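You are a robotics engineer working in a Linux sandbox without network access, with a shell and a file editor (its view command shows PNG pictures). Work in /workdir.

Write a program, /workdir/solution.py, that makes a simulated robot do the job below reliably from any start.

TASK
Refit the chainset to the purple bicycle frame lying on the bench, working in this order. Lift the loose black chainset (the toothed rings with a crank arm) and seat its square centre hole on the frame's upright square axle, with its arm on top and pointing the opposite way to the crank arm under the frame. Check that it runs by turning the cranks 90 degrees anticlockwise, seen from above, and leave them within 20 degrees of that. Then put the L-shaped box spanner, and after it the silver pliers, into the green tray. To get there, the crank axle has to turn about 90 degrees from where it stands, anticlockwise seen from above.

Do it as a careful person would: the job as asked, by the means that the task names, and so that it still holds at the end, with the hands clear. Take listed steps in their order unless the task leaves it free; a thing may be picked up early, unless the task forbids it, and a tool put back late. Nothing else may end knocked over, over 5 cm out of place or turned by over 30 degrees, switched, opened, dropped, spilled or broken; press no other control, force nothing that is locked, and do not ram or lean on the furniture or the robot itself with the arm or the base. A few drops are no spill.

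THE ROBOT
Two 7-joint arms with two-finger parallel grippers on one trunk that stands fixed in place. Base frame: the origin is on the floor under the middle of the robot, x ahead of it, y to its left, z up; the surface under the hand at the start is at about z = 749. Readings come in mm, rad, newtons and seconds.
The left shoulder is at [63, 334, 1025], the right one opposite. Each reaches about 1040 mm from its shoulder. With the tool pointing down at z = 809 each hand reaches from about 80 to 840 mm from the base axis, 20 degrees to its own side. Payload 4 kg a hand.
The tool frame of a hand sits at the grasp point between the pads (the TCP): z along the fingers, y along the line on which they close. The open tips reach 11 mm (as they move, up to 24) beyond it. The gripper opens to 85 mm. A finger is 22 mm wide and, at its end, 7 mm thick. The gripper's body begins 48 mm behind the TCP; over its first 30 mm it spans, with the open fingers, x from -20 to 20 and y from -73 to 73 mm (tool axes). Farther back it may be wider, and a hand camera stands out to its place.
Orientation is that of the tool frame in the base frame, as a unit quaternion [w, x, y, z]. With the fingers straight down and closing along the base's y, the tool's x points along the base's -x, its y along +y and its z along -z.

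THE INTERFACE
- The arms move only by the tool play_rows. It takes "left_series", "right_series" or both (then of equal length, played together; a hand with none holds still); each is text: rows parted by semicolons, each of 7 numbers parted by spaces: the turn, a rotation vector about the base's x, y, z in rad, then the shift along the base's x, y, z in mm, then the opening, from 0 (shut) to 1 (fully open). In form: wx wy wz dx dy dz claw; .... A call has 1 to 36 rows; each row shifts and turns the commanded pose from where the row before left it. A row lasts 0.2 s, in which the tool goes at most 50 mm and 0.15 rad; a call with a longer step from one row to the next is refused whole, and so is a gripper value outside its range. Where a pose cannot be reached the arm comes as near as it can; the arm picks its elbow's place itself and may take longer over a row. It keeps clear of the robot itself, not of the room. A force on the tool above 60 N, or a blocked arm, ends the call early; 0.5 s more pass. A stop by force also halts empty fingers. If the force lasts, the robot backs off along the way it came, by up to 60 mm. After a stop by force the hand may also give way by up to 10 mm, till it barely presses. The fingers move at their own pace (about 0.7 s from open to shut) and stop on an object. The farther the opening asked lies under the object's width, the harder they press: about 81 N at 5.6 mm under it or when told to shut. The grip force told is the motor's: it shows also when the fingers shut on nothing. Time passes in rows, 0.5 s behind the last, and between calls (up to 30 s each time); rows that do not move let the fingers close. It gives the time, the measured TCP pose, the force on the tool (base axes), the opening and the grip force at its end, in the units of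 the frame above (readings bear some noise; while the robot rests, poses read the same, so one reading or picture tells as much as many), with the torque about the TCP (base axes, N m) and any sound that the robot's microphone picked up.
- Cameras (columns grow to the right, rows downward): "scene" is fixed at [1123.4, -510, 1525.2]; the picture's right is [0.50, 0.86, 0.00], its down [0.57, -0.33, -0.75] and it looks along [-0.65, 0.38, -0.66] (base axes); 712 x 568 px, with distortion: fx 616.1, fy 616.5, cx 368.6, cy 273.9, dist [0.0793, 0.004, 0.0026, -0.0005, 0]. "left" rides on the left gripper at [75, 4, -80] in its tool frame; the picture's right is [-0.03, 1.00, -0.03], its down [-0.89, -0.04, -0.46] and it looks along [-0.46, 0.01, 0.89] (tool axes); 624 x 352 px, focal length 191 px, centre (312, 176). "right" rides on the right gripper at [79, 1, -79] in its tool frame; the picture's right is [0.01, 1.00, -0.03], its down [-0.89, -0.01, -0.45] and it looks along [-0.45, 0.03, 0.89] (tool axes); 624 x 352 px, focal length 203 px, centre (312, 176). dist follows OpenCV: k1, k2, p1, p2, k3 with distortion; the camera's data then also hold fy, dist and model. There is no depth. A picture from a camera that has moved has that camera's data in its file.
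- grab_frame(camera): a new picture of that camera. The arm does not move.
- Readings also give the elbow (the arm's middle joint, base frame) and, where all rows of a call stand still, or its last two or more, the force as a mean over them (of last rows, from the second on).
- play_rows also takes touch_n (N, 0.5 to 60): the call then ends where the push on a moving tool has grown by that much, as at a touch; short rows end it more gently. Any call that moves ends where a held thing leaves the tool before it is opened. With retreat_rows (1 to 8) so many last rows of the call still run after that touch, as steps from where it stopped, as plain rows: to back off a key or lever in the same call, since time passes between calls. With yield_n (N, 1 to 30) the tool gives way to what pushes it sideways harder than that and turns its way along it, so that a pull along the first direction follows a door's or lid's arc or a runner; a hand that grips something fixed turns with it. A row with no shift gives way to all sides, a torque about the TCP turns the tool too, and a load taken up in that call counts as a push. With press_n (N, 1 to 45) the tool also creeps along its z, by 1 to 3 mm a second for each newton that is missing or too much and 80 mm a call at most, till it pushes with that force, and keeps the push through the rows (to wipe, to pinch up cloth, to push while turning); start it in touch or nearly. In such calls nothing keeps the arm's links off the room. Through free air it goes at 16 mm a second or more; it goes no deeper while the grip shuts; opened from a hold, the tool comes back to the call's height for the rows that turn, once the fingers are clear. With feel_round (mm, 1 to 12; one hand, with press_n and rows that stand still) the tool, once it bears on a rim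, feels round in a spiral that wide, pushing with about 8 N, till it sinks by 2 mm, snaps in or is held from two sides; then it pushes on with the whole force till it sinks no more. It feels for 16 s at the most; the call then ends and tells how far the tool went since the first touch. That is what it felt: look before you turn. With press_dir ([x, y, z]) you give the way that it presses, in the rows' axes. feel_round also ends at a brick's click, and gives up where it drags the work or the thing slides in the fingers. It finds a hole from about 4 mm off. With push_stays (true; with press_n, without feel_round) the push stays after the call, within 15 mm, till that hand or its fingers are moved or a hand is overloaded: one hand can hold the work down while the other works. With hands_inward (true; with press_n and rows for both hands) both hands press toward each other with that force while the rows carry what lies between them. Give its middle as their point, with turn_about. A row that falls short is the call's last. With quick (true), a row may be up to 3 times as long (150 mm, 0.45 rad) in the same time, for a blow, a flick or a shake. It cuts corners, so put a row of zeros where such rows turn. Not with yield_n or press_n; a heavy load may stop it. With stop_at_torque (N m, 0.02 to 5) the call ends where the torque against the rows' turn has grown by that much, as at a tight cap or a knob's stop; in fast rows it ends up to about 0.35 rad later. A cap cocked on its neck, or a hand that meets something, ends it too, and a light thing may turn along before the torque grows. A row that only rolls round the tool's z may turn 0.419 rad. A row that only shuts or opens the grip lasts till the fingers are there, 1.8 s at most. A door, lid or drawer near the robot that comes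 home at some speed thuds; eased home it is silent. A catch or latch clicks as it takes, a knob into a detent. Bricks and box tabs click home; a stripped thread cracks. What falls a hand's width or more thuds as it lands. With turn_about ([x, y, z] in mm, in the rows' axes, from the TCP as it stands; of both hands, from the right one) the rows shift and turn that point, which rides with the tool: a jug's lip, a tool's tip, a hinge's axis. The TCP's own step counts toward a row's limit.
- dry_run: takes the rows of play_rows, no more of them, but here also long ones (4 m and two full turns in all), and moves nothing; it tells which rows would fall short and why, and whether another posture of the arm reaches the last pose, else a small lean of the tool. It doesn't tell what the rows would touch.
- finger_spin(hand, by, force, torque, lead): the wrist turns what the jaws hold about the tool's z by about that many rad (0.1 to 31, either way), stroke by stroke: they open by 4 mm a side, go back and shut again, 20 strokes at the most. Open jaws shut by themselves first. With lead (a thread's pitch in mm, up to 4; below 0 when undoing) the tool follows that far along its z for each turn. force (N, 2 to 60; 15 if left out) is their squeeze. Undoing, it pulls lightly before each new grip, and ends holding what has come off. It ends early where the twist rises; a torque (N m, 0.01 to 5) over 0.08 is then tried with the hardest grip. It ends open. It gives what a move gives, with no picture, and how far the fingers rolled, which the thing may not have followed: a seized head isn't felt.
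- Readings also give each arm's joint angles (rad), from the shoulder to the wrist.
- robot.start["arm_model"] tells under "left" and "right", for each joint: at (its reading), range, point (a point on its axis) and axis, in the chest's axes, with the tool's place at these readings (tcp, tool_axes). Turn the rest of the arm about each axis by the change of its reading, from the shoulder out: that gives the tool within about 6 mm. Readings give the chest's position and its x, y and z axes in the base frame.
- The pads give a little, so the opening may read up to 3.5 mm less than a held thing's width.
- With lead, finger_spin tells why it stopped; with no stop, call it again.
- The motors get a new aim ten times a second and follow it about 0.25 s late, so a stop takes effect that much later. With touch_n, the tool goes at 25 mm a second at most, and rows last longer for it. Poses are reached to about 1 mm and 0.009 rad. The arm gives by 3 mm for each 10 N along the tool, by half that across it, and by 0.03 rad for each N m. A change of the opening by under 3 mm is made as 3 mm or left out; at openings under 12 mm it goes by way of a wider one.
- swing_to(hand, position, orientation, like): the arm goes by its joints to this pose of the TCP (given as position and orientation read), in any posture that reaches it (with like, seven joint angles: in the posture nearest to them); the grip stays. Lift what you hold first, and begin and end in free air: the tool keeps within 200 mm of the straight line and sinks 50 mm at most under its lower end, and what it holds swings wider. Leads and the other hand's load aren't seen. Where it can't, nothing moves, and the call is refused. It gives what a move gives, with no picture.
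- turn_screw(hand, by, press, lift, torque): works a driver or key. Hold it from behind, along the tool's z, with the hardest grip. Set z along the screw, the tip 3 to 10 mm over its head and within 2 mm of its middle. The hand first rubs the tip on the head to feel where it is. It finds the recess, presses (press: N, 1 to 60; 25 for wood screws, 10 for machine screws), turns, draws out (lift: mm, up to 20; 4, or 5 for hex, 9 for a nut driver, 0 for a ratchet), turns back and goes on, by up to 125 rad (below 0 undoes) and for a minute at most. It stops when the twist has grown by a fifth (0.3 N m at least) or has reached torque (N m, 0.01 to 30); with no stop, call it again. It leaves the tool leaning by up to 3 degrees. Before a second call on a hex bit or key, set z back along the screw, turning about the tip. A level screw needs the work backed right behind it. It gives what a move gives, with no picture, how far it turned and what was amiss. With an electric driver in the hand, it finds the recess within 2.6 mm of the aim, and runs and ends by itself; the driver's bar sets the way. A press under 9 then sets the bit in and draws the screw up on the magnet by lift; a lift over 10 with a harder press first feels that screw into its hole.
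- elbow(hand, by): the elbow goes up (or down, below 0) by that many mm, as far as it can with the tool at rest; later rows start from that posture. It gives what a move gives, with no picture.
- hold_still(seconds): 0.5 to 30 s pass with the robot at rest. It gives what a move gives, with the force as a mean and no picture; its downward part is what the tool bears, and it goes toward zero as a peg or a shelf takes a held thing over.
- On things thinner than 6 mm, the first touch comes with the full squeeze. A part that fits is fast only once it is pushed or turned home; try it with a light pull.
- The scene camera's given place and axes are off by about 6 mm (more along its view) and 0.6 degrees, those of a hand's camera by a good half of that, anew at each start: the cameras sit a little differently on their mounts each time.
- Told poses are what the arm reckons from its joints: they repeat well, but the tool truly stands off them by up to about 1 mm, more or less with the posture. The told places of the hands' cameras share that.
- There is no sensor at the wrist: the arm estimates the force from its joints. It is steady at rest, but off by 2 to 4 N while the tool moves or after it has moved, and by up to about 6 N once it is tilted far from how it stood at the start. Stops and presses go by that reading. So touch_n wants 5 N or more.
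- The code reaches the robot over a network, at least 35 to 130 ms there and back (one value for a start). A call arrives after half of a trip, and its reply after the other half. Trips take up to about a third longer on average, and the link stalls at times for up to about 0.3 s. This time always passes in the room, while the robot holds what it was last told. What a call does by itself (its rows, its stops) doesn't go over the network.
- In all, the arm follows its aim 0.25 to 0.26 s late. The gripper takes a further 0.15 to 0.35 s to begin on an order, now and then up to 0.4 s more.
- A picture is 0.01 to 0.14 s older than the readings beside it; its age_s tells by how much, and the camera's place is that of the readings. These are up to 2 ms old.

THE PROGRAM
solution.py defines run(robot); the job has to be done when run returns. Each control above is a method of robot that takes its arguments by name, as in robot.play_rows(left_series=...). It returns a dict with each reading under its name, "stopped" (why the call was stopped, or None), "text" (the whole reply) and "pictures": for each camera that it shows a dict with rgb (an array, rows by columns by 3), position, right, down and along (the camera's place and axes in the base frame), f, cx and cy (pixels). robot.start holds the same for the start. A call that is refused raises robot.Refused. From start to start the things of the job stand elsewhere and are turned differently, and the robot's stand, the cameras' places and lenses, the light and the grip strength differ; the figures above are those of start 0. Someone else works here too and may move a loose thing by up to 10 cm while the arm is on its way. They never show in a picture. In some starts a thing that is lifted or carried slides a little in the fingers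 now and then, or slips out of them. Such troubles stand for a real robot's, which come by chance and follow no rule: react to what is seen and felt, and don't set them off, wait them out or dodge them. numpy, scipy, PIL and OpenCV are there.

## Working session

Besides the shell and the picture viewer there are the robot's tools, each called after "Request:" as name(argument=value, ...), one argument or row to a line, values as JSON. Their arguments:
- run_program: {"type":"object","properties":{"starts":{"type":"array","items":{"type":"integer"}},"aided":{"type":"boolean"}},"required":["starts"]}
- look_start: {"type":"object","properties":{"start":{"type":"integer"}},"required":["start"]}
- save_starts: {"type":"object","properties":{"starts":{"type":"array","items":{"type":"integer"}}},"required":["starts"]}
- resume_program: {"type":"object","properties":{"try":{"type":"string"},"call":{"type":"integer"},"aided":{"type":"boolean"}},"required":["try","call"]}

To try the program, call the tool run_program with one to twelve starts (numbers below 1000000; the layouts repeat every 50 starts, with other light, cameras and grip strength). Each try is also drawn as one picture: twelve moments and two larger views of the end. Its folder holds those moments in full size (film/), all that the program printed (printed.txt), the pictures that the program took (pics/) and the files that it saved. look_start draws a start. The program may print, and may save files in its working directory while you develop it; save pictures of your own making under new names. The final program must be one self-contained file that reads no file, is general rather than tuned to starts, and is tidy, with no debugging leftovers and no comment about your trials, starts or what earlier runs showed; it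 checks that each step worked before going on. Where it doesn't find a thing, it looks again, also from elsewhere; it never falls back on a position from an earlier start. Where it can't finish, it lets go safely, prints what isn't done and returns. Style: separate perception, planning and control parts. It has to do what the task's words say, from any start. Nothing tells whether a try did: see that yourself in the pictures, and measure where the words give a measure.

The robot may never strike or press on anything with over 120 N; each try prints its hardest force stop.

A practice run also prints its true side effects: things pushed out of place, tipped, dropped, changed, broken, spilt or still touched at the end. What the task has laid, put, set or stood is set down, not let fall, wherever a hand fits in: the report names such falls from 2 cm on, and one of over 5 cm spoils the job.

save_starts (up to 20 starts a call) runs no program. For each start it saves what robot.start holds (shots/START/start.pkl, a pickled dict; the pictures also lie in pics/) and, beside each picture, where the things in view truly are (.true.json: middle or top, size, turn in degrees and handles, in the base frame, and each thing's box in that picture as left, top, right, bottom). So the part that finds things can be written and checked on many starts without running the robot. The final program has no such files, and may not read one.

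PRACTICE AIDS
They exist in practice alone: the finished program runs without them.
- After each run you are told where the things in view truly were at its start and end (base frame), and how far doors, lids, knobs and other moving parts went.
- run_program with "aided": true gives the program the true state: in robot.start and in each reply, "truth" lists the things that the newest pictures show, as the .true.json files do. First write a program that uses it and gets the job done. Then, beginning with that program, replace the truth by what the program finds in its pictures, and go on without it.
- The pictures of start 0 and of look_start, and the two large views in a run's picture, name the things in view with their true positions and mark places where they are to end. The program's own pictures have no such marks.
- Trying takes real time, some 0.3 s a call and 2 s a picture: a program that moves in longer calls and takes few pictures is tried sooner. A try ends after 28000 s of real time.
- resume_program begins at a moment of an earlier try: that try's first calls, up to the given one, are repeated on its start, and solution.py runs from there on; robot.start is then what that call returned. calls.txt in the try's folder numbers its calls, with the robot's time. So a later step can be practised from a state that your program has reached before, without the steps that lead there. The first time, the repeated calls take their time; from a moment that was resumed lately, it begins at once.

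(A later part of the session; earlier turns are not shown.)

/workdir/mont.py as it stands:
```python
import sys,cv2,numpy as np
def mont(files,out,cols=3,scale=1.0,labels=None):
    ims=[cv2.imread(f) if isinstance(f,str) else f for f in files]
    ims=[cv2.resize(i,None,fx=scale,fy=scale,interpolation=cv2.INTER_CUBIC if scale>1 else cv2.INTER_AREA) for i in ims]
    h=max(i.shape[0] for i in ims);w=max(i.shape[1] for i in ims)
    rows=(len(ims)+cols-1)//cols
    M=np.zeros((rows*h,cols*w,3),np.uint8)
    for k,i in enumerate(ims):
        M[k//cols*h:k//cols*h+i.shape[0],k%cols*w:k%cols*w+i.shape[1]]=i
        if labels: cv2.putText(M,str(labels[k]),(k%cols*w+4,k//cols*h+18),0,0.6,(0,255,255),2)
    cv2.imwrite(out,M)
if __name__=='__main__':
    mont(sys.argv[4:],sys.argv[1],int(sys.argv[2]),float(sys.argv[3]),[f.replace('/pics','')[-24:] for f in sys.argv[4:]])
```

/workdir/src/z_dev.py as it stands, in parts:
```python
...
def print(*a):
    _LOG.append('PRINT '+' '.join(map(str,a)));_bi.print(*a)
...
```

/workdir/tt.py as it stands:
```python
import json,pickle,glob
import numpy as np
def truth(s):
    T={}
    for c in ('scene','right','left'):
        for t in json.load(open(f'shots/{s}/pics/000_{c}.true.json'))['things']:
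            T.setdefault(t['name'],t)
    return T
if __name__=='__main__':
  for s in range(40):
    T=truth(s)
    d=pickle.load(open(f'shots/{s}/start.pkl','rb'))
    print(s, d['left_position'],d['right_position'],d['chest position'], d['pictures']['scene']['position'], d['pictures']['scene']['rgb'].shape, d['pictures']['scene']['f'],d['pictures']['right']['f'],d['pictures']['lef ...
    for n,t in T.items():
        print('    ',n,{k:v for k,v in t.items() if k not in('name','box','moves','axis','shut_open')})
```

```bash
cd /workdir && cat src/f_job.py src/z_dev.py
```

```text
# ======================================================================================
# The job
# ======================================================================================

TRIES = 6
QUARTER_TURN = 92.0
CARRY_LOW, CARRY_HIGH = 115.0, 290.0
HANDOVER_COST = 40.0


def station(side, x, y, z, heading, tilt):
    return side, Pose([x, y, z], tool_axes(heading, tilt))


# Where the hands wait, and the places from which they look for things.
REST = dict([station("left", 500, 560, 1150, 0, 0), station("right", 500, -560, 1150, 0, 0)])
REST_POSTURES = {"left": (-0.45, 0.45, 0.0, 1.0, 0.0, 1.7, 0.45), "right": (-0.45, 0.45, 0.0, 1.0, 0.0, 1.7, 0.45)}
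FRAME_STATIONS = [station("left", 600, 240, 1130, -90, 27), station("left", 620, 100, 1120, -40, 27),
                  station("left", 620, 300, 1120, 0, 27)]
CHAINSET_STATIONS = [station("left", 570, -60, 1100, -75, 27), station("left", 560, 40, 1130, -20, 20),
                     station("right", 600, -300, 1120, 0, 20), station("right", 480, -250, 1120, 0, 0)]
TRAY_STATIONS = [("left", REST["left"]), station("left", 540, 280, 1150, 0, 0),
                 station("left", 450, 200, 1150, -70, 0), station("left", 450, 450, 1150, 80, 0)]
TOOL_STATIONS = [("right", REST["right"]), station("left", 500, 150, 1120, 0, 0),
                 station("right", 450, -250, 1060, 0, 0), station("right", 620, -400, 1080, 0, 20),
                 station("right", 400, -600, 1060, -90, 0), station("right", 450, -100, 1080, 90, 0),
                 station("left", 420, 420, 1080, 90, 0), station("left", 620, 100, 1120, -20, 20)]


class Job:
    """The steps of the task, and what is known so far about where things are."""

    def __init__(self, robot):
        readings = dict(robot.start)
        self.hands = {side: Hand(robot, side, readings) for side in SHOULDERS}
        self.fitter = self.hands["left"]
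        self.bench = BENCH_GUESS
        self.frame = self.seat = self.cranks = self.tray = None
        self.first_yaw = None
        self.stowed = {}

    # ---- Getting about

    def obstacles(self):
        parts = [np.empty((0, 4))]
        if self.frame:
            parts.append(placed(FRAME_BODY, self.frame))
        if self.seat:
            parts.append(placed(LOWER_CRANK_BODY, (self.cranks or self.seat) @ HALF_TURN))
        if self.cranks:
            parts.append(placed(CHAINSET_BODY, self.cranks))
        return np.vstack(parts)

    def travel(self, hand, goal, body=None):
        """Take a hand to a pose round the obstacles, once the other one is out of its way."""
        for other in self.hands.values():
            if other is not hand and goal is not REST[hand.side]:
                self.travel(other, REST[other.side])
        if goal is REST[hand.side] and hand.pose.is_near(goal, 8, 3):
            return
        heights = [CARRY_HIGH] if body is None and not hand.pose.is_near(goal, 150, 180) else [CARRY_LOW, CARRY_HIGH]
        route = plan_route(hand.side, hand.pose, goal, HAND_BODY if body is None else body,
                           self.obstacles(), self.bench + np.array(heights))
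        if route is None:
            raise Setback("there is no clear way for the hand")
        hand.move(*route, pace=45.0 if body is None else 30.0)

    def search(self, name, stations, see):
        """Look from one station after another until the thing is seen."""
        for side, pose in stations:
            self.travel(self.hands[side], pose)
            sighting = see(self.hands[side].look())
            if sighting:
                return sighting
        raise Setback(f"the {name} is nowhere to be seen")

    def let_go(self):
        """Put back whatever is held, and lift the open hands clear."""
        for hand in self.hands.values():
            with contextlib.suppress(Setback):
                if hand.is_holding and hand.taken_from:
                    above = hand.taken_from.shifted(40 * UP)
                    hand.move(*[drawn_in(hand.side, pose.at_height(self.bench + CARRY_HIGH))
                                for pose in (hand.pose, above)], above, pace=25.0)
                    hand.touch_down(hand.taken_from, 12)
            with contextlib.suppress(Setback):
                if hand.gap < FULLY_OPEN:
                    hand.release()

    def get_ready(self):
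        for side in ("right", "left"):
            self.hands[side].unwind()
        self.hands["right"].swing(REST["right"], REST_POSTURES["right"])

    def withdraw(self):
        for side, hand in self.hands.items():
            self.travel(hand, REST[side])

    # ---- The chainset

    def measure_axle(self, axes):
        """Find the axle with the hand held as it will be for seating, and true up the camera."""
        hand, views = self.fitter, []
        for offset in ((-60, 20, 55), (0, 20, 90), (0, 0, 50)):
            self.travel(hand, drawn_in(hand.side, Pose(self.frame.p + offset, axes)))
            views.append(hand.look())
        axle = see_axle(views, self.frame)
        if not axle:
            self.frame = None
            raise Setback("the axle is not where the frame was seen")

        # An error in the camera's place turns with the hand, while the axle stays put.
        first_hand, first = hand.pose, refine(views[-1:], AXLE, axle.pose, (0, 1), (2, 1.5))
        hand.move(turned_about(first_hand, first.p, 90))
        second = locate([hand.look()], AXLE, first, (16, 16), 0.7, [0], (0, 1), 1)
        shift = np.zeros(3)
        if second.score > 0.45:
            shift[:2] = np.linalg.solve((np.eye(3) - about_z(90))[:2, :2], (second.pose.p - first.p)[:2])
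        hand.camera_error += first_hand.R.T @ shift
        self.seat = first.shifted(shift) @ HALF_TURN
        self.frame = Pose(self.seat.p, self.frame.R)
        self.bench = self.seat.p[2] - AXLE_HEIGHT
        if self.first_yaw is None:
            self.first_yaw = self.seat.yaw

    def find_chainset(self):
        heights = self.bench + HUB_DEPTH + np.array([0, 16, 32, 48, 64])
        return self.search("chainset", CHAINSET_STATIONS, lambda view: see_chainset(view, self.bench)).pose

    def choose_hub_grip(self, chainset):
        seat = self.seat or self.frame @ Pose([0, 0, 0], about_z(85))
        poses = [chainset, seat, turned_about(seat, seat.p, QUARTER_TURN)]
        grip = plan_hub_grip(self.fitter.side, [pose.shifted(60 * UP) for pose in poses])
        if grip is None:
            raise Setback("the chainset is out of reach")
        return grip

    def grasp_hub(self, chainset, grip):
        """Take a last look from just above the hub, and take hold of it."""
        hand = self.fitter
        self.travel(hand, chainset.shifted(45 * UP) @ grip)
        seen = see_chainset_closely(hand.look(), CHAINSET_NEAR, chainset)
        if not seen or not seen.pose.is_near(chainset, 25, 25):
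            raise Setback("the chainset is no longer where it was seen")
        hand.move(seen.pose.shifted(22 * UP) @ grip)
        hand.grasp(seen.pose @ grip, HUB_WIDTH + 17, (HUB_WIDTH - 3, HUB_WIDTH + 3), 2.5)
        return seen.pose

    def held_chainset(self, grip):
        """Where the chainset in the hand is, by the camera."""
        hand = self.fitter
        seen = hand.is_holding and see_chainset_closely(hand.look(), hand.pose @ grip.inverse())
        if not seen:
            raise Setback("the chainset is no longer in the fingers as it was taken")
        return seen.pose

    def lower_onto_axle(self, grip, feel):
        """Line the hole up with the axle by eye and slide it down; returns the grip as it is now."""
        hand = self.fitter
        for height in (58, 48, 40):
            hand.move(self.seat.shifted(height * UP) @ grip, pace=12.0)
            grip = self.held_chainset(grip).inverse() @ hand.pose
        hand.follow([hand.pose, self.seat.shifted(36 * UP) @ grip])
        hand.touch_down(self.seat.shifted(2 * UP) @ grip, 8, beyond=8)
        if feel and not self.is_on_axle(hand.pose @ grip.inverse(), 24):
            hand.press_down(15, 2, feel_round=4)
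        return grip

    def is_on_axle(self, chainset, proud):
        offset = chainset.p - self.seat.p
        return np.hypot(*offset[:2]) < 5 and -5 < offset[2] < proud and chainset.slope < 5

    def fit_chainset(self):
        hand = self.fitter
        self.frame = self.frame or self.search("frame", FRAME_STATIONS, see_frame).pose
        chainset = self.find_chainset()
        grip = self.choose_hub_grip(chainset)
        self.measure_axle(((self.seat or self.frame @ Pose([0, 0, 0], about_z(85))) @ grip).R)
        self.grasp_hub(chainset, grip)
        hand.taken_from = hand.pose

        above = self.seat.shifted(62 * UP) @ grip
        hand.move(hand.pose.shifted(10 * UP), hand.pose.shifted(50 * UP),
                  drawn_in(hand.side, hand.pose.at_height(above.p[2])), above, pace=25.0)
        for attempt in range(3):
            grip = self.lower_onto_axle(grip, feel=attempt > 0)
            if self.is_on_axle(hand.pose @ grip.inverse(), 24):
                hand.sounds = ""
                hand.press_down(40, 3)
                hand.press_down(6, 2)
                chainset = self.held_chainset(grip)
                print("seated", hand.sounds, chainset.p - self.seat.p)
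                if self.is_on_axle(chainset, 4):
                    self.cranks, hand.taken_from = Pose(self.seat.p, about_z(chainset.yaw)), None
                    return
            hand.rise(self.seat.p[2] + 58 - (hand.pose @ grip.inverse()).p[2], pace=8.0)
        raise Setback("the chainset does not go down onto the axle")

    def turn_cranks(self):
        hand = self.fitter
        angle = wrap(self.first_yaw + QUARTER_TURN - self.cranks.yaw)
        turned = turned_about(self.cranks, self.seat.p, angle)
        if not hand.is_holding:
            grip = plan_hub_grip(hand.side, [self.cranks.shifted(45 * UP), turned.shifted(45 * UP)])
            if grip is None:
                raise Setback("the cranks are out of reach")
            self.grasp_hub(self.cranks, grip)
        start = hand.pose
        hand.follow([turned_about(start, self.seat.p, part * angle) for part in np.linspace(0, 1, 25)])
        self.cranks = turned_about(self.cranks, self.seat.p, wrap(hand.pose.yaw - start.yaw))
        hand.release()
        seen = see_chainset_closely(hand.look(), self.cranks)
        if not seen or not self.is_on_axle(seen.pose, 6):
            raise Setback("the chainset is not seen on the axle after the turn")
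        self.cranks = Pose(self.seat.p, about_z(seen.pose.yaw))
        print("turned", wrap(self.cranks.yaw - self.first_yaw), seen.pose.p - self.seat.p)
        if abs(wrap(self.cranks.yaw - turned.yaw)) > 8:
            raise Setback("the cranks did not follow the hand all the way")

    # ---- The tools

    def neighbours(self, tool):
        """Where the other tool lies in the tray or, if it isn't there yet, where it may go."""
        other = SILVER_PLIERS if tool is BOX_SPANNER else BOX_SPANNER
        if other.name in self.stowed:
            return [(0.0, placed(self.stowed[other.name], self.tray))]
        return places_to_keep_free(other, self.tray, self.obstacles())

    def plan_transfer(self, tool, sighting):
        """Choose the hand, the grip and the place; no place means that the other hand takes over."""
        load, obstacles, neighbours = tool_body(sighting.shape), self.obstacles(), self.neighbours(tool)
        picks = possible_picks(tool, sighting.pose, obstacles)
        if not picks:
            raise Setback(f"no hand can get at the {tool.name}")
        options = []
        for side, grip in itertools.product(SHOULDERS, tool_grips(tool)):
            cost, place = plan_tray_place(side, load, grip, self.tray, obstacles, neighbours)
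            options += [(cost + pick_cost, side, grip, place) for pick_cost, picker, pick in picks
                        if picker == side and pick.is_near(grip, 1, 1)]
            options += [(cost + pick_cost + HANDOVER_COST, picker, pick, None)
                        for pick_cost, picker, pick in picks if picker != side]
        if not cheapest_first(options):
            raise Setback("no hand can get into the tray")
        return cheapest_first(options)[0][1:]

    def plan_handover(self, tool, sighting, side, grip):
        """The barest patch of bench that both hands reach."""
        hand, load = self.hands[side], tool_body(sighting.shape)
        corners = [pose.at_height(self.bench).p for pose in (sighting.pose, self.tray, self.frame)]
        places = list(handover_places(side, grip, tool, load, corners, self.obstacles()))
        if not places:
            raise Setback("there is no place that both hands reach")
        middle = np.mean([place.p for place in places], axis=0)
        self.travel(hand, drawn_in(side, Pose(middle + [0, 0, 320], tool_axes(0))))
        view = hand.look()
        patch = np.array([(x, y, 0) for x in range(-140, 81, 4) for y in range(-48, 49, 4)])
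        return min(places, key=lambda place: clutter(view, place.apply(patch)))

    def take_tool(self, tool, sighting, hand, grip):
        """Take a last look from just above the tool, follow it if it has been moved, and lift it."""
        for _ in range(3):
            if not reaches_down_to(hand.side, sighting.pose @ grip):
                break
            self.travel(hand, sighting.pose.shifted(60 * UP) @ grip)
            expected, sighting = sighting, see_tool_closely(hand.look(), sighting.shape, sighting.pose)
            if not sighting:
                break
            if sighting.pose.is_near(expected.pose, 25, 12):
                hand.move(sighting.pose.shifted(35 * UP) @ grip)
                hand.grasp(sighting.pose @ grip, tool.width + 24, (6, tool.width + 14), 3.5)
                hand.taken_from = hand.pose
                return
        raise Setback(f"the {tool.name} is no longer where it was seen")

    def lay_down(self, hand, grip, place):
        touched = hand.touch_down(place @ grip, 8)
        if not touched or hand.pose.p[2] > (place @ grip).p[2] + TRAY_HEIGHT - 8:
            raise Setback("the tool did not come down where it should")
        hand.release()

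    def transfer(self, tool, sighting):
        """Move a tool into the tray, or to where the other hand can; returns how it lies there."""
        side, grip, place = self.plan_transfer(tool, sighting)
        hand, load, into_tray = self.hands[side], tool_body(sighting.shape), place is not None
        place = place or self.plan_handover(tool, sighting, side, grip)
        self.take_tool(tool, sighting, hand, grip)
        self.travel(hand, place.shifted(HOVER * UP) @ grip, loaded_hand(load, grip))
        if into_tray:
            tray = see_tray_again(hand.look(), self.tray)
            if not tray or not tray.pose.is_near(self.tray, 20, 6):
                raise Setback("the tray is no longer where it was seen")
            place, self.tray = tray.pose @ self.tray.inverse() @ place, tray.pose
        hand.move(place.shifted(55 * UP) @ grip, pace=20.0)
        self.lay_down(hand, grip, place)
        return see_tool_closely(hand.look(), sighting.shape, place)

    def stow(self, tool):
        self.tray = self.search("tray", TRAY_STATIONS, lambda view: see_tray(view, self.bench)).pose
        sighting = None
        for _ in range(4):
            sighting = sighting or self.search(tool.name, TOOL_STATIONS, lambda view: see_tool(view, tool, self.bench))
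            if lies_in(self.tray, sighting):
                self.stowed[tool.name] = placed(tool_body(sighting.shape), self.tray.inverse() @ sighting.pose)
                return
            sighting = self.transfer(tool, sighting)
        raise Setback(f"the {tool.name} does not stay in the tray")

    # ---- The whole

    def carry_out(self, step):
        for _ in range(TRIES):
            try:
                step()
                return True
            except Setback as setback:
                print(f"Setback: {setback}")
                self.let_go()
        return False


def run(robot):
    job = Job(robot)
    steps = [("getting the arms ready", job.get_ready),
             ("seating the chainset", job.fit_chainset),
             ("turning the cranks", job.turn_cranks),
             ("putting the box spanner into the tray", lambda: job.stow(BOX_SPANNER)),
             ("putting the pliers into the tray", lambda: job.stow(SILVER_PLIERS))]
    while steps and job.carry_out(steps[0][1]):
        print(f"Done: {steps.pop(0)[0]}")
    for name, _ in steps:
        print(f"NOT done: {name}")
    job.carry_out(job.withdraw)


# ---------------------------------------------------------------- development wrapper
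import pickle as _pk, time as _tm, traceback as _tb, builtins as _bi
_LOG=[];_REC=[]
def _fmt(v):
    if isinstance(v,Sighting): return '%s s=%.2f'%(_fmt(v.pose),v.score)
    if isinstance(v,Pose): return '(%.1f %.1f %.1f y%.1f t%.1f)'%(*v.p,v.yaw,v.slope)
    if isinstance(v,(tuple,list)): return '['+' '.join(_fmt(x) for x in v)+']'
    if isinstance(v,float): return '%.2f'%v
    return str(v)
def print(*a):
    _LOG.append('PRINT '+' '.join(map(str,a)));_bi.print(*a)
class _Spy:
    def __init__(s,r): s.r=r;s.start=r.start;s.Refused=r.Refused;s.n=0;s.keep('start',{},r.start)
    def keep(s,name,k,r):
        d=dict(r);d['pictures']={c:{a:b for a,b in p.items() if a!='rgb'} for c,p in r.get('pictures',{}).items()}
        _REC.append((s.n,name,k,d))
    def __getattr__(s,name):
        def f(**k):
            s.n+=1
            try: r=getattr(s.r,name)(**k)
            except s.r.Refused as e:
                _LOG.append(f'{s.n} {name} REFUSED {e}');_REC.append((s.n,name,k,str(e)));raise
            s.keep(name,k,r)
            h=k.get('hand') or ('left' if 'left_series' in k else 'right' if 'right_series' in k else None)
            if h and h+'_position' in r:
                w,x,y,z=r[h+'_orientation'];P=Pose(r[h+'_position'],Rotation.from_quat([x,y,z,w]).as_matrix())
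                o={a:b for a,b in k.items() if a in('touch_n','press_n','feel_round')}
                _LOG.append('%d t%.0f %s %s n%d %s %s op%.1f F%s q%s %s %s'%(s.n,r['time_s'],name[:5],h[0],k.get(h+'_series','').count(';')+1,o or '',_fmt(P),r[h+'_opening'],r[h+'_contact_force'],np.degrees(r[h+'_joint angles']).round().astype(int).tolist(),(r['stopped'] or '')[:45],r.get('heard','')))
            else: _LOG.append(f'{s.n} {name} {k}')
            return r
        return f
def _trace(name):
    g=globals()[name]
    def f(*a,**k):
        t=_tm.process_time();r=g(*a,**k);_LOG.append('    %s -> %s  %.1fs'%(name,_fmt(r),_tm.process_time()-t));return r
    globals()[name]=f
for _n in [n for n in list(globals()) if n.startswith('see_')]+['plan_hub_grip','plan_tray_place']: _trace(_n)
_cred=credible
def credible(s,l):
    if s.score<l:_LOG.append('    rejected '+_fmt(s))
    return _cred(s,l)
_run=run
def run(robot):
    np.set_printoptions(precision=1,suppress=True)
    spy=_Spy(robot)
    try: _run(spy)
    except Exception: print(_tb.format_exc())
    open('log.txt','w').write('\n'.join(_LOG)+'\n');_pk.dump(_REC,open('rec.pkl','wb'))
```

```bash
cd /workdir && ls runs runs/* | head -80 && cat rv.py lay.py off.py && cat runs/009*/log.txt | cut -c1-220
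```

```text
runs:
003_start0
004_start0
005_start0
006_start0
007_start0
008_start3
009_start0

runs/003_start0:
calls.txt
film
film.png
pics
printed.txt
shots.pkl
solution.py

runs/004_start0:
calls.txt
film
film.png
pics
printed.txt
shots.pkl
solution.py

runs/005_start0:
calls.txt
film
film.png
pics
printed.txt
shots.pkl
solution.py

runs/006_start0:
calls.txt
film
film.png
pics
printed.txt
shots.pkl
solution.py

runs/007_start0:
calls.txt
film
film.png
pics
printed.txt
shots.pkl
solution.py

runs/008_start3:
calls.txt
film
film.png
log.txt
pics
printed.txt
rec.pkl
solution.py

runs/009_start0:
calls.txt
film
film.png
log.txt
pics
printed.txt
rec.pkl
solution.py
from off import *
from PIL import Image
import os
class Run:
    def __init__(s,n):
        s.dir=glob.glob('runs/%03d_*'%int(n))[0];s.rec=pickle.load(open(s.dir+'/rec.pkl','rb'));s.log=open(s.dir+'/log.txt').read().split('\n')
    def view(s,n,cam=None,err=(0,0,0)):
        read={}
        for k,name,a,r in s.rec[:n+1]:
            if isinstance(r,dict): read.update(r)
        cam=cam or a['camera'];p=dict(r['pictures'][cam]);files=[f for f in sorted(glob.glob(s.dir+'/pics/*.png')) if '/000_' not in f];idx=[x[0] for x in s.rec if x[1]=='grab_frame']
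        p['rgb']=np.array(Image.open(files[idx.index(n)] if n else f'{s.dir}/pics/000_{cam}.png').convert('RGB'))
        v=mkview(p,read,cam);v.read=read;v.truth={t['name']:t for t in read.get('truth',[])}
        if cam!='scene':v.hand=Pose(read[cam+'_position'],qR(read[cam+'_orientation']))
        return v
    def looks(s,what):
        out=[];last=None
        for l in s.log:
            if 'grab_frame' in l:last=int(l.split()[0])
            if l.strip().startswith(what+' ->'):out.append((last,l))
        return out
def ps(V,m,p): return {k:round(float(x),2) for k,x in part_scores(V,m,p).items()}
def fmt(v):
    if isinstance(v,Sighting): return '%s s=%.2f'%(fmt(v.pose),v.score)
    if isinstance(v,Pose): return '(%.1f %.1f %.1f y%.1f t%.1f)'%(*v.p,v.yaw,v.slope)
    return str(v)
from off import *
def layout(s):
    T=truth(s);b=T['tool tray']['foot_top_z'][0]
    t=T['crank axle'];lc=bearing(np.array(t['handles'][0])-t['pivot'])
    L=dict(bench=b,frame=Pose([*t['pivot'][:2],b+190],about_z(lc+90-t['now'])),crank=lc)
    t=T['pliers'];L['pliers']=Pose(np.array(t['centre'])+31*direction(t['yaw']+90),about_z(t['yaw']+85)).at_height(b)
    t=T['box spanner'];L['spanner']=(Pose(t['centre'],about_z(t['yaw']))@Pose([-9,-19,0])).at_height(b)
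    t=T['tool tray'];L['tray']=Pose(t['centre'],about_z(t['yaw'])).at_height(b)
    t=T.get('chainset',truth(0)['chainset']);a=t['yaw']+174.7;L['chainset']=Pose(np.array(t['handles'][0])-124.3*direction(a),about_z(a)).at_height(b+81)
    L['T']=T
    return L
def plan(L,extra=None,k=.3):
    im=np.full((int(1400*k),int(800*k),3),255,np.uint8)
    px=lambda p:(int((p[0]-200)*k),int((750-p[1])*k))
    c=[px(L['tray'].apply([a*170,b*85,0])) for a,b in((1,1),(1,-1),(-1,-1),(-1,1))];cv2.fillConvexPoly(im,np.array(c),(120,200,120))
    for sp in list(FRAME_TUBES.values())+FRAME_EXTRAS:
        for a,b in zip(sp,sp[1:]): cv2.line(im,px(L['frame'].apply(a[:3])),px(L['frame'].apply(b[:3])),(160,60,110),max(1,int(2*a[3]*k)))
    cv2.circle(im,px(L['frame'].p),int(101*k),(0,0,0),1);cv2.line(im,px(L['frame'].p),px(L['frame'].p+180*direction(L['crank']-95)),(0,0,0),3)
    for m,n,col in((PLIERS,'pliers',(255,0,0)),(SPANNER,'spanner',(0,0,255)),(CHAINSET_FAR,'chainset',(90,90,90))):
        for e in m.parts.values():
            for p in L[n].apply(e.points): cv2.circle(im,px(p),0,col,-1)
    for n in('crank bolt',):
        if n in L['T']:cv2.circle(im,px(L['T'][n]['centre']),3,(0,140,255),-1)
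    if extra: extra(im,px)
    cv2.rectangle(im,(0,0),(im.shape[1]-1,im.shape[0]-1),(200,200,200))
    return im
if __name__=='__main__':
    ims=[plan(layout(s)) for s in range(40)]
    for s,i in enumerate(ims):cv2.putText(i,str(s),(5,20),0,.7,(0,0,0),2)
    mont(ims,'v/m.png',10,.82)
import sys,time,pickle,glob
src=''.join(open(f).read() for f in sorted(glob.glob('/workdir/src/[a-f]_*.py')))
exec(src)
from tt import truth
from mont import mont
np.set_printoptions(precision=1,suppress=True,linewidth=180)
def qR(q): return Rotation.from_quat([q[1],q[2],q[3],q[0]]).as_matrix()
def mkview(p,read,cam):
    v=View(p);v.rgb=p['rgb']
    if cam!='scene':
        T=Pose(read[cam+'_position'],qR(read[cam+'_orientation']))
        v.hide([T.apply(b) for b in gripper_blocks(read[cam+'_opening'])])
    return v
def startviews(s):
    d=pickle.load(open(f'shots/{s}/start.pkl','rb'))
    return {c:mkview(p,d,c) for c,p in d['pictures'].items()}
def draw(v,items,sc=1.5,gamma=.75):
    im=(255*(v.rgb[...,::-1]/255.)**gamma).astype(np.uint8);im[v.clear==0,2]=90
    im=cv2.resize(im,None,fx=sc,fy=sc,interpolation=cv2.INTER_CUBIC)
    for m,pose in items:
        for e in m.parts.values():
            for u in v.project(pose.apply(e.points)): cv2.circle(im,tuple(np.round((u+.5)*sc-.5).astype(int).tolist()),1 if sc>1.2 else 0,(0,255,255),-1)
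    return im
1 t3 play_ r n8  (404.6 -217.9 1133.2 y28.2 t0.3) op85.3 F[-0.3, -1.6, 0.2] q[58, 8, 47, 85, -6, 91, 17]  
2 t6 play_ l n7  (367.3 79.0 1158.9 y-40.0 t0.2) op85.3 F[1.3, 0.1, 0.9] q[84, 17, 65, 74, -15, 98, 17]  
3 t10 swing r n1  (499.9 -559.9 1149.9 y0.2 t0.1) op85.3 F[1.6, 0.5, -0.7] q[-26, 26, 4, 53, -2, 101, 29]  
4 t13 play_ l n11  (570.3 -60.1 1100.8 y-74.9 t26.7) op85.3 F[0.6, 0.7, -0.5] q[49, 36, 45, 59, -49, 81, 65]  
5 grab_frame {'camera': 'left'}
    see_chainset -> (638.4 -201.1 825.0 y99.7 t0.7) s=0.98  1.4s
6 t17 play_ l n10  (636.4 -199.7 888.2 y-55.7 t30.6) op85.3 F[0.9, 0.4, 0.3] q[58, 59, 46, 60, -62, 52, 48]  
7 grab_frame {'camera': 'left'}
    see_chainset_closely -> (637.5 -202.5 826.0 y99.1 t0.3) s=0.96  0.1s
8 t19 play_ l n2  (636.9 -201.2 866.6 y-55.6 t29.9) op85.3 F[0.5, 2.2, 0.5] q[57, 61, 45, 59, -63, 52, 49]  
9 t20 play_ l n2  (636.9 -201.2 866.7 y-55.6 t29.9) op53.1 F[0.3, 2.2, 0.6] q[57, 61, 45, 59, -63, 52, 49]  
10 t23 play_ l n19 {'touch_n': 6} (636.5 -201.1 843.8 y-56.1 t29.7) op53.1 F[-1.6, 1.9, 1.6] q[57, 62, 43, 60, -63, 49, 50] stopped in row 12 (left hand): the force on t 
11 t24 play_ l n1  (636.4 -201.2 845.7 y-56.1 t29.7) op53.1 F[-0.9, 2.0, -0.4] q[57, 62, 43, 60, -63, 50, 50]  
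12 t26 play_ l n2  (635.3 -202.0 846.2 y-56.1 t29.6) op36.3 F[-2.9, 2.6, -0.3] q[57, 62, 43, 60, -63, 50, 50]  
13 t29 play_ l n8  (636.2 -200.9 916.0 y-56.1 t29.6) op36.3 F[-1.5, 0.9, -8.8] q[56, 57, 45, 56, -58, 56, 44]  
14 t31 play_ l n5  (608.7 -179.0 915.9 y-56.1 t29.6) op36.3 F[-0.1, 0.3, -9.3] q[60, 53, 46, 67, -60, 53, 50]  
15 t32 play_ l n3  (609.2 -178.3 886.0 y-56.1 t29.7) op36.3 F[-0.3, 1.7, -10.4] q[59, 54, 43, 69, -61, 49, 53]  
16 t33 play_ l n2  (608.8 -178.5 916.1 y-56.1 t29.6) op36.3 F[0.4, 0.9, -9.2] q[59, 53, 45, 67, -59, 52, 50]  
17 t35 play_ l n8  (609.2 -178.7 916.2 y-56.1 t29.7) op36.3 F[-0.1, 1.5, -9.3] q[59, 53, 45, 67, -59, 52, 50]  
PRINT 600 916 915.9 886.0 916.1 916.2 [-0.1, 1.5, -9.3] [ 59.  53.  45.  67. -59.  52.  50.]
18 t36 play_ l n4  (631.7 -197.1 915.4 y-56.0 t29.7) op36.3 F[-1.2, 0.1, -7.7] q[57, 57, 46, 58, -59, 56, 46]  
19 t38 play_ l n3  (632.0 -197.1 886.1 y-56.0 t29.7) op36.3 F[-1.5, 2.0, -8.7] q[57, 58, 44, 60, -61, 53, 48]  
20 t39 play_ l n2  (631.9 -197.4 915.9 y-56.1 t29.6) op36.3 F[-0.8, 1.7, -8.5] q[57, 57, 45, 58, -58, 56, 45]  
21 t41 play_ l n8  (631.6 -197.8 916.0 y-56.1 t29.7) op36.3 F[-1.6, 2.0, -7.8] q[57, 57, 45, 58, -58, 56, 45]  
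PRINT 630 916 915.4 886.1 915.9 916.0 [-1.6, 2.0, -7.8] [ 57.  57.  45.  58. -58.  56.  45.]
22 t42 play_ l n3  (647.1 -209.8 915.3 y-56.1 t29.6) op36.3 F[-1.6, 0.4, -9.7] q[55, 59, 45, 51, -58, 58, 42]  
23 t43 play_ l n3  (646.7 -209.9 885.9 y-56.0 t29.6) op36.3 F[-1.1, 0.3, -6.9] q[56, 61, 46, 53, -61, 56, 45]  
24 t45 play_ l n2  (647.2 -210.6 918.7 y-56.1 t29.3) op36.3 F[0.9, 2.4, -8.7] q[55, 60, 47, 50, -58, 59, 41]  
25 t48 play_ l n8  (647.5 -209.3 915.5 y-56.1 t29.3) op36.3 F[-0.9, 1.2, -7.4] q[55, 60, 46, 50, -58, 59, 42]  
PRINT 650 916 915.3 885.9 918.7 915.5 [-0.9, 1.2, -7.4] [ 55.  60.  46.  50. -58.  59.  42.]
26 t49 play_ l n3  (658.6 -219.2 916.3 y-56.2 t29.6) op36.3 F[0.2, 1.1, -7.6] q[54, 62, 46, 45, -58, 61, 39]  
27 t50 play_ l n3  (657.6 -218.2 878.0 y-56.2 t29.1) op36.3 F[-0.2, 0.5, -8.2] q[54, 64, 45, 48, -59, 57, 41]  
28 t51 play_ l n2  (656.4 -216.4 892.3 y-56.1 t27.8) op36.3 F[1.9, 1.3, -8.8] q[53, 63, 45, 45, -57, 60, 39]  
29 t54 play_ l n8  (656.6 -217.1 894.4 y-56.0 t28.0) op36.3 F[0.6, 2.0, -8.6] q[53, 63, 45, 45, -57, 60, 39]  
PRINT 665 916 916.3 878.0 892.3 894.4 [0.6, 2.0, -8.6] [ 53.  63.  45.  45. -57.  60.  39.]
30 t55 play_ l n4  (670.4 -229.5 916.3 y-56.1 t29.7) op36.3 F[-2.3, 1.2, -8.5] q[52, 65, 48, 38, -60, 63, 36]  
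31 t57 play_ l n3  (665.3 -223.4 846.7 y-56.0 t26.9) op36.3 F[-0.3, 0.9, -5.6] q[52, 69, 45, 41, -59, 59, 38] stopped in row 3 (left hand): the arm was blo 
32 t58 play_ l n2  (662.0 -218.2 847.7 y-56.0 t25.2) op36.3 F[1.3, 0.2, -7.2] q[52, 68, 45, 40, -57, 61, 36] stopped in row 2 (left hand): the arm was blo 
33 t60 play_ l n8  (661.8 -218.6 847.8 y-56.0 t25.1) op36.3 F[1.3, 0.8, -8.8] q[52, 69, 45, 39, -56, 62, 36]  
PRINT 680 916 916.3 846.7 847.7 847.8 [1.3, 0.8, -8.8] [ 52.  69.  45.  39. -56.  62.  36.]
34 t63 play_ l n9  (673.9 -229.5 847.2 y-55.8 t25.1) op36.3 F[-0.3, 1.1, -6.1] q[49, 71, 43, 30, -54, 64, 31] stopped in row 9 (left hand): the arm was blo 
PRINT the left arm stopped: stopped in row 9 (left hand): the arm was blocked; the commanded pose is now the measured one
35 t64 play_ l n3  (676.1 -230.5 846.5 y-56.1 t26.3) op36.3 F[-7.8, 9.0, 20.6] q[49, 71, 43, 33, -54, 62, 32]  
36 t65 play_ l n2  (674.2 -228.9 847.0 y-55.8 t25.0) op36.3 F[1.6, -0.6, -8.2] q[48, 71, 42, 30, -53, 64, 31]  
37 t68 play_ l n8  (674.0 -229.0 847.0 y-55.7 t25.0) op36.3 F[1.4, 0.2, -8.6] q[48, 71, 42, 30, -53, 64, 31]  
PRINT 695 916 847.2 846.5 847.0 847.0 [1.4, 0.2, -8.6] [ 48.  71.  42.  30. -53.  64.  31.]
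38 t70 play_ l n9  (685.5 -240.1 847.1 y-56.1 t24.7) op36.3 F[1.5, 2.6, -6.8] q[44, 76, 41, 15, -50, 70, 24] stopped in row 9 (left hand): the arm was blo 
PRINT the left arm stopped: stopped in row 9 (left hand): the arm was blocked; the commanded pose is now the measured one
39 t72 play_ l n3  (686.2 -240.8 846.6 y-56.2 t25.7) op36.3 F[-6.2, 8.7, 21.3] q[45, 75, 40, 19, -50, 67, 26]  
40 t73 play_ l n2  (685.3 -239.2 846.7 y-55.9 t24.8) op36.3 F[1.7, -1.0, -6.3] q[44, 76, 40, 16, -50, 69, 24]  
41 t75 play_ l n8  (685.2 -239.2 846.7 y-55.9 t24.8) op36.3 F[1.8, -0.1, -5.7] q[44, 76, 40, 16, -50, 69, 24]  
PRINT 710 916 847.1 846.6 846.7 846.7 [1.8, -0.1, -5.7] [ 44.  76.  40.  16. -50.  69.  24.]
PRINT time_s: 74.9
left_position: [685.2, -239.2, 846.7]
left_orientation: [0.109, 0.862, -0.46, 0.185]
left_contact_force: [1.8, -0.1, -5.7]
left_mean force: [1.63, -0.36, -5.73]
left_torque: [-0.15, 0.17, -0.11]
left_opening: 36.3
left_grasp_force: 79.2
left_joint angles: [0.768, 1.325, 0.698, 0.281, -0.864, 1.208, 0.424]
left_elbow: [359.3, 51.1, 1123.0]
right_position: [500.3, -559.7, 1150.1]
right_orientation: [-0.001, 1.0, 0.002, -0.001]
right_contact_force: [-0.1, -2.0, 0.2]
right_mean force: [-0.13, -2.0, 0.25]
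right_torque: [0.36, 0.04, -0.06]
right_opening: 85.3
right_grasp_force: 0.0
right_joint angles: [-0.447, 0.461, 0.073, 0.923, -0.033, 1.759, 0.511]
right_elbow: [226.9, -415.9, 1400.9]
left joints allow a turn about the tool's z of: [2.618, -3.491]
chest position: [0.0, -0.1, 1024.8]
chest axes: [[1.0, 0.0, -0.0001], [0.0, 1.0, 0.0], [0.0001, 0.0, 1.0]]
stops so far: 4
```

```bash
cd /workdir && cat runs/008*/log.txt | cut -c1-200 | head -70
```

```text
1 t2 play_ r n7  (385.9 -250.3 1174.7 y51.6 t0.1) op85.2 F[0.0, 0.6, -0.1] q[127, -5, 111, 81, 4, 97, 36]  
2 t5 play_ l n8  (426.9 169.0 1105.4 y-30.9 t0.2) op85.2 F[0.2, 0.7, -0.6] q[75, 22, 76, 84, -21, 91, 31]  
3 t12 swing r n1  (500.3 -560.0 1149.6 y0.2 t0.3) op85.2 F[1.3, 0.3, -0.7] q[-25, 27, 4, 53, -2, 101, 29]  
PRINT Done: getting the arms ready
4 t16 play_ l n13  (600.6 241.2 1130.0 y-90.3 t26.9) op85.2 F[-3.7, 0.3, 2.3] q[14, 37, 45, 53, -52, 107, 105]  
5 grab_frame {'camera': 'left'}
    see_frame -> (734.8 96.8 939.0 y-0.0 t0.0) s=0.40  0.4s
6 t19 play_ l n9  (568.7 -60.0 1099.4 y-74.7 t26.9) op85.2 F[-1.3, 0.3, 1.9] q[52, 37, 51, 61, -52, 82, 66]  
7 grab_frame {'camera': 'left'}
    see_chainset -> (680.1 -188.3 832.2 y98.0 t0.0) s=0.70  1.4s
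    plan_hub_grip -> (1.7 0.3 18.5 y-170.0 t30.0)  0.0s
8 t22 play_ l n9  (675.2 116.5 994.5 y-85.1 t30.0) op85.2 F[-1.9, 0.8, 1.7] q[23, 49, 44, 58, -61, 89, 100]  
9 grab_frame {'camera': 'left'}
10 t24 play_ l n4  (735.0 117.6 1028.4 y-84.9 t29.9) op85.2 F[-2.4, -0.3, 1.9] q[13, 58, 40, 26, -64, 99, 84]  
11 grab_frame {'camera': 'left'}
12 t25 play_ l n3  (734.6 96.3 989.2 y-85.1 t29.9) op85.2 F[-2.9, 0.3, 0.6] q[17, 59, 42, 34, -65, 93, 88]  
13 grab_frame {'camera': 'left'}
    see_axle -> (736.0 98.1 943.2 y-90.6 t0.0) s=0.87  1.0s
14 t30 play_ l n13  (737.9 96.0 989.6 y4.5 t30.1) op85.2 F[-1.3, 2.4, -0.2] q[55, 56, 75, 66, -54, 61, 3]  
15 grab_frame {'camera': 'left'}
16 t34 play_ l n17  (679.8 -187.0 895.5 y-71.5 t30.1) op85.2 F[-1.8, -0.1, 2.0] q[45, 66, 47, 40, -68, 69, 60]  
17 grab_frame {'camera': 'left'}
    see_chainset_closely -> (684.4 -189.0 832.9 y80.0 t0.6) s=0.98  0.8s
18 t36 play_ l n4  (685.0 -186.1 873.3 y-89.8 t29.6) op85.2 F[-3.1, 0.8, 0.8] q[32, 78, 43, 7, -68, 83, 62]  
19 t38 play_ l n2  (684.5 -186.6 873.5 y-89.9 t29.6) op53.2 F[-2.6, -0.2, 1.3] q[32, 78, 43, 7, -68, 83, 62]  
20 t42 play_ l n19 {'touch_n': 6} (685.2 -187.3 835.9 y-90.0 t29.7) op53.2 F[-1.2, -0.4, 2.8] q[35, 78, 41, 16, -68, 78, 69] stopped in row 19 (left hand): the force on t 
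21 t43 play_ l n1  (685.4 -187.1 837.6 y-89.8 t29.7) op53.2 F[-1.1, -0.1, 1.6] q[35, 78, 41, 16, -68, 79, 68]  
22 t45 play_ l n2  (684.8 -187.3 838.2 y-89.9 t29.6) op36.9 F[-1.2, -0.1, 0.8] q[35, 78, 41, 16, -68, 79, 68]  
23 t47 play_ l n22  (645.1 -161.0 844.4 y-86.5 t25.5) op36.9 F[-3.1, 2.0, -5.3] q[37, 75, 48, 22, -71, 87, 67] stopped in row 8 (left hand): the arm was blo 
PRINT Setback: the left arm stopped: stopped in row 8 (left hand): the arm was blocked; the commanded pose is now the measured one
24 t49 play_ l n20  (599.6 -131.7 846.1 y-84.3 t23.1) op36.4 F[-3.1, 0.2, -7.9] q[40, 72, 47, 30, -67, 93, 68] stopped in row 7 (left hand): the arm was blo 
25 t50 play_ l n2  (601.7 -132.3 852.2 y-84.2 t23.4) op52.0 F[-2.2, 0.0, 1.0] q[40, 72, 47, 29, -67, 93, 67]  
26 t52 play_ l n5  (588.5 -124.3 941.0 y-84.1 t23.3) op52.4 F[-1.2, 0.7, -0.4] q[39, 65, 46, 25, -64, 100, 62]  
27 t54 play_ l n2  (588.5 -124.2 941.1 y-84.1 t23.3) op85.2 F[-1.2, 0.7, -0.4] q[39, 65, 46, 25, -64, 100, 62]  
28 t56 play_ l n9  (569.6 -60.2 1101.3 y-75.1 t27.0) op85.2 F[-0.9, 0.7, 2.2] q[53, 37, 53, 60, -54, 84, 67]  
29 grab_frame {'camera': 'left'}
    see_chainset -> (584.0 -141.2 797.8 y96.9 t0.0) s=0.57  1.4s
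    plan_hub_grip -> (1.7 0.3 18.5 y-170.0 t30.0)  0.0s
30 t60 play_ l n9  (678.6 118.6 997.1 y-80.6 t29.9) op85.2 F[-1.9, 0.6, 1.2] q[25, 48, 47, 60, -63, 87, 97]  
31 grab_frame {'camera': 'left'}
32 t61 play_ l n4  (739.2 119.4 1033.2 y-80.5 t30.0) op85.2 F[-2.6, 0.5, 1.1] q[15, 57, 43, 30, -65, 96, 82]  
33 grab_frame {'camera': 'left'}
34 t63 play_ l n3  (738.9 97.8 992.6 y-80.5 t30.0) op85.2 F[-1.2, -0.4, 1.8] q[19, 58, 45, 38, -67, 91, 86]  
35 grab_frame {'camera': 'left'}
    see_axle -> (738.9 99.0 942.6 y-90.7 t0.0) s=0.85  1.0s
36 t67 play_ l n13  (739.7 99.5 993.7 y9.5 t30.1) op85.2 F[-0.1, 0.2, -1.4] q[55, 58, 79, 64, -56, 65, -2]  
37 grab_frame {'camera': 'left'}
38 t71 play_ l n19  (583.7 -139.2 860.7 y-73.2 t29.9) op85.2 F[-2.0, -0.4, 0.4] q[56, 55, 45, 77, -73, 57, 83]  
39 grab_frame {'camera': 'left'}
    rejected (582.2 -141.2 792.0 y90.6 t6.3) s=0.41
    see_chainset_closely -> None  0.7s
PRINT Setback: the chainset is no longer where it was seen
40 t74 play_ l n9  (569.9 -60.1 1100.6 y-74.8 t26.9) op85.2 F[-2.3, -0.7, 2.1] q[53, 38, 54, 61, -55, 83, 67]  
41 grab_frame {'camera': 'left'}
    see_chainset -> (581.8 -139.4 803.0 y95.8 t0.0) s=0.71  1.3s
    plan_hub_grip -> (1.7 0.3 18.5 y-170.0 t30.0)  0.0s
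42 t78 play_ l n9  (678.5 119.3 997.3 y-80.7 t30.0) op85.2 F[-1.9, -1.1, 0.9] q[26, 49, 48, 60, -64, 88, 97]  
43 grab_frame {'camera': 'left'}
44 t80 play_ l n4  (739.8 118.2 1032.9 y-80.7 t29.9) op85.2 F[-1.0, -0.6, 0.9] q[15, 57, 44, 29, -67, 97, 82]  
45 grab_frame {'camera': 'left'}
46 t81 play_ l n3  (738.4 99.4 991.0 y-80.7 t30.0) op85.2 F[-1.4, 0.1, 2.3] q[19, 58, 46, 38, -68, 92, 86]  
47 grab_frame {'camera': 'left'}
    see_axle -> (739.1 99.1 941.8 y-90.4 t0.0) s=0.86  0.9s
48 t86 play_ l n13  (739.4 97.9 992.7 y9.1 t30.3) op85.2 F[0.1, 3.4, 1.0] q[56, 59, 80, 64, -56, 65, -2]  
49 grab_frame {'camera': 'left'}
50 t90 play_ l n18  (581.1 -137.1 866.5 y-74.2 t30.2) op85.2 F[-2.0, 0.9, 0.5] q[57, 54, 47, 77, -74, 58, 84]  
51 grab_frame {'camera': 'left'}
    see_chainset_closely -> (577.5 -133.9 799.1 y91.9 t15.3) s=0.74  0.1s
52 t92 play_ l n5  (574.1 -128.7 838.7 y-82.7 t43.7) op85.2 F[-1.9, -0.5, 0.9] q[52, 52, 36, 95, -100, 48, 124]  
53 t93 play_ l n2  (574.0 -128.9 838.8 y-82.8 t43.7) op53.2 F[-1.9, -0.5, 0.9] q[52, 52, 36, 95, -100, 49, 123]  
```

```bash
cd /workdir && python - <<'E'
import pickle,pprint
d=pickle.load(open('shots/0/start.pkl','rb'))
pprint.pprint(d['arm_model'],width=170,compact=True)
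print([k for k in d])
E
```

```text
{'left': {'at': [0.60842, 0.20577, -0.09704, 1.26484, 0.02007, 1.67237, 2.44032],
          'axis': [[0.0, 0.0, -1.0], [0.5715, 0.8206, 0.0], [0.1676, -0.1167, 0.9789], [0.6467, 0.7625, -0.0198], [0.76, -0.642, 0.1009], [0.6453, 0.7639, 0.0001],
                   [-0.0003, 0.0005, -1.0]],
          'point': [[60.0, 330.0, -128.4], [63.1, 334.4, 0.0], [102.0, 315.1, 205.9], [133.1, 285.7, 412.0], [287.4, 147.0, 433.2], [367.8, 78.8, 443.9],
                    [367.6, 78.8, 276.4]],
          'range': [[-3.05433, 3.05433], [-2.19911, 2.19911], [-3.05433, 3.05433], [0.03491, 2.53073], [-3.05433, 3.05433], [-2.04204, 2.04204], [-3.05433, 3.05433]],
          'slides': [False, False, False, False, False, False, False],
          'tcp': [367.6, 78.9, 134.4],
          'tool_axes': [[-1.0, 0.0001, 0.0003], [0.0001, 1.0, 0.0005], [-0.0003, 0.0005, -1.0]]},
 'right': {'at': [-0.4475, 0.21049, -0.95435, 1.43466, 0.17157, 1.58336, 2.64784],
           'axis': [[0.0, 0.0, 1.0], [0.4327, 0.9015, 0.0], [-0.1883, 0.0904, -0.9779], [-0.4693, 0.8664, 0.1704], [-0.8803, -0.4742, -0.013], [-0.4743, 0.8804, -0.0003],
                    [-0.0006, 0.0, 1.0]],
           'point': [[60.0, -330.0, -128.4], [57.7, -334.8, 0.0], [94.5, -359.6, 205.7], [131.2, -373.1, 412.6], [311.7, -268.7, 416.4], [404.8, -218.3, 417.8],
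                     [404.8, -218.2, 250.3]],
           'range': [[-3.05433, 3.05433], [-2.19911, 2.19911], [-3.05433, 3.05433], [0.03491, 2.53073], [-3.05433, 3.05433], [-2.04204, 2.04204], [-3.05433, 3.05433]],
           'slides': [False, False, False, False, False, False, False],
           'tcp': [404.9, -218.2, 108.3],
           'tool_axes': [[-1.0, -0.0004, -0.0006], [-0.0004, 1.0, 0.0], [0.0006, 0.0, -1.0]]}}
['stopped', 'text', 'time_s', 'left_position', 'left_orientation', 'left_contact_force', 'left_torque', 'left_opening', 'left_grasp_force', 'left_joint angles', 'left_elbow', 'right_position', 'right_orientation', 'right_contact_force', 'right_torque', 'right_opening', 'right_grasp_force', 'right_joint angles', 'right_elbow', 'chest position', 'chest axes', 'pictures', 'arm_model']
```

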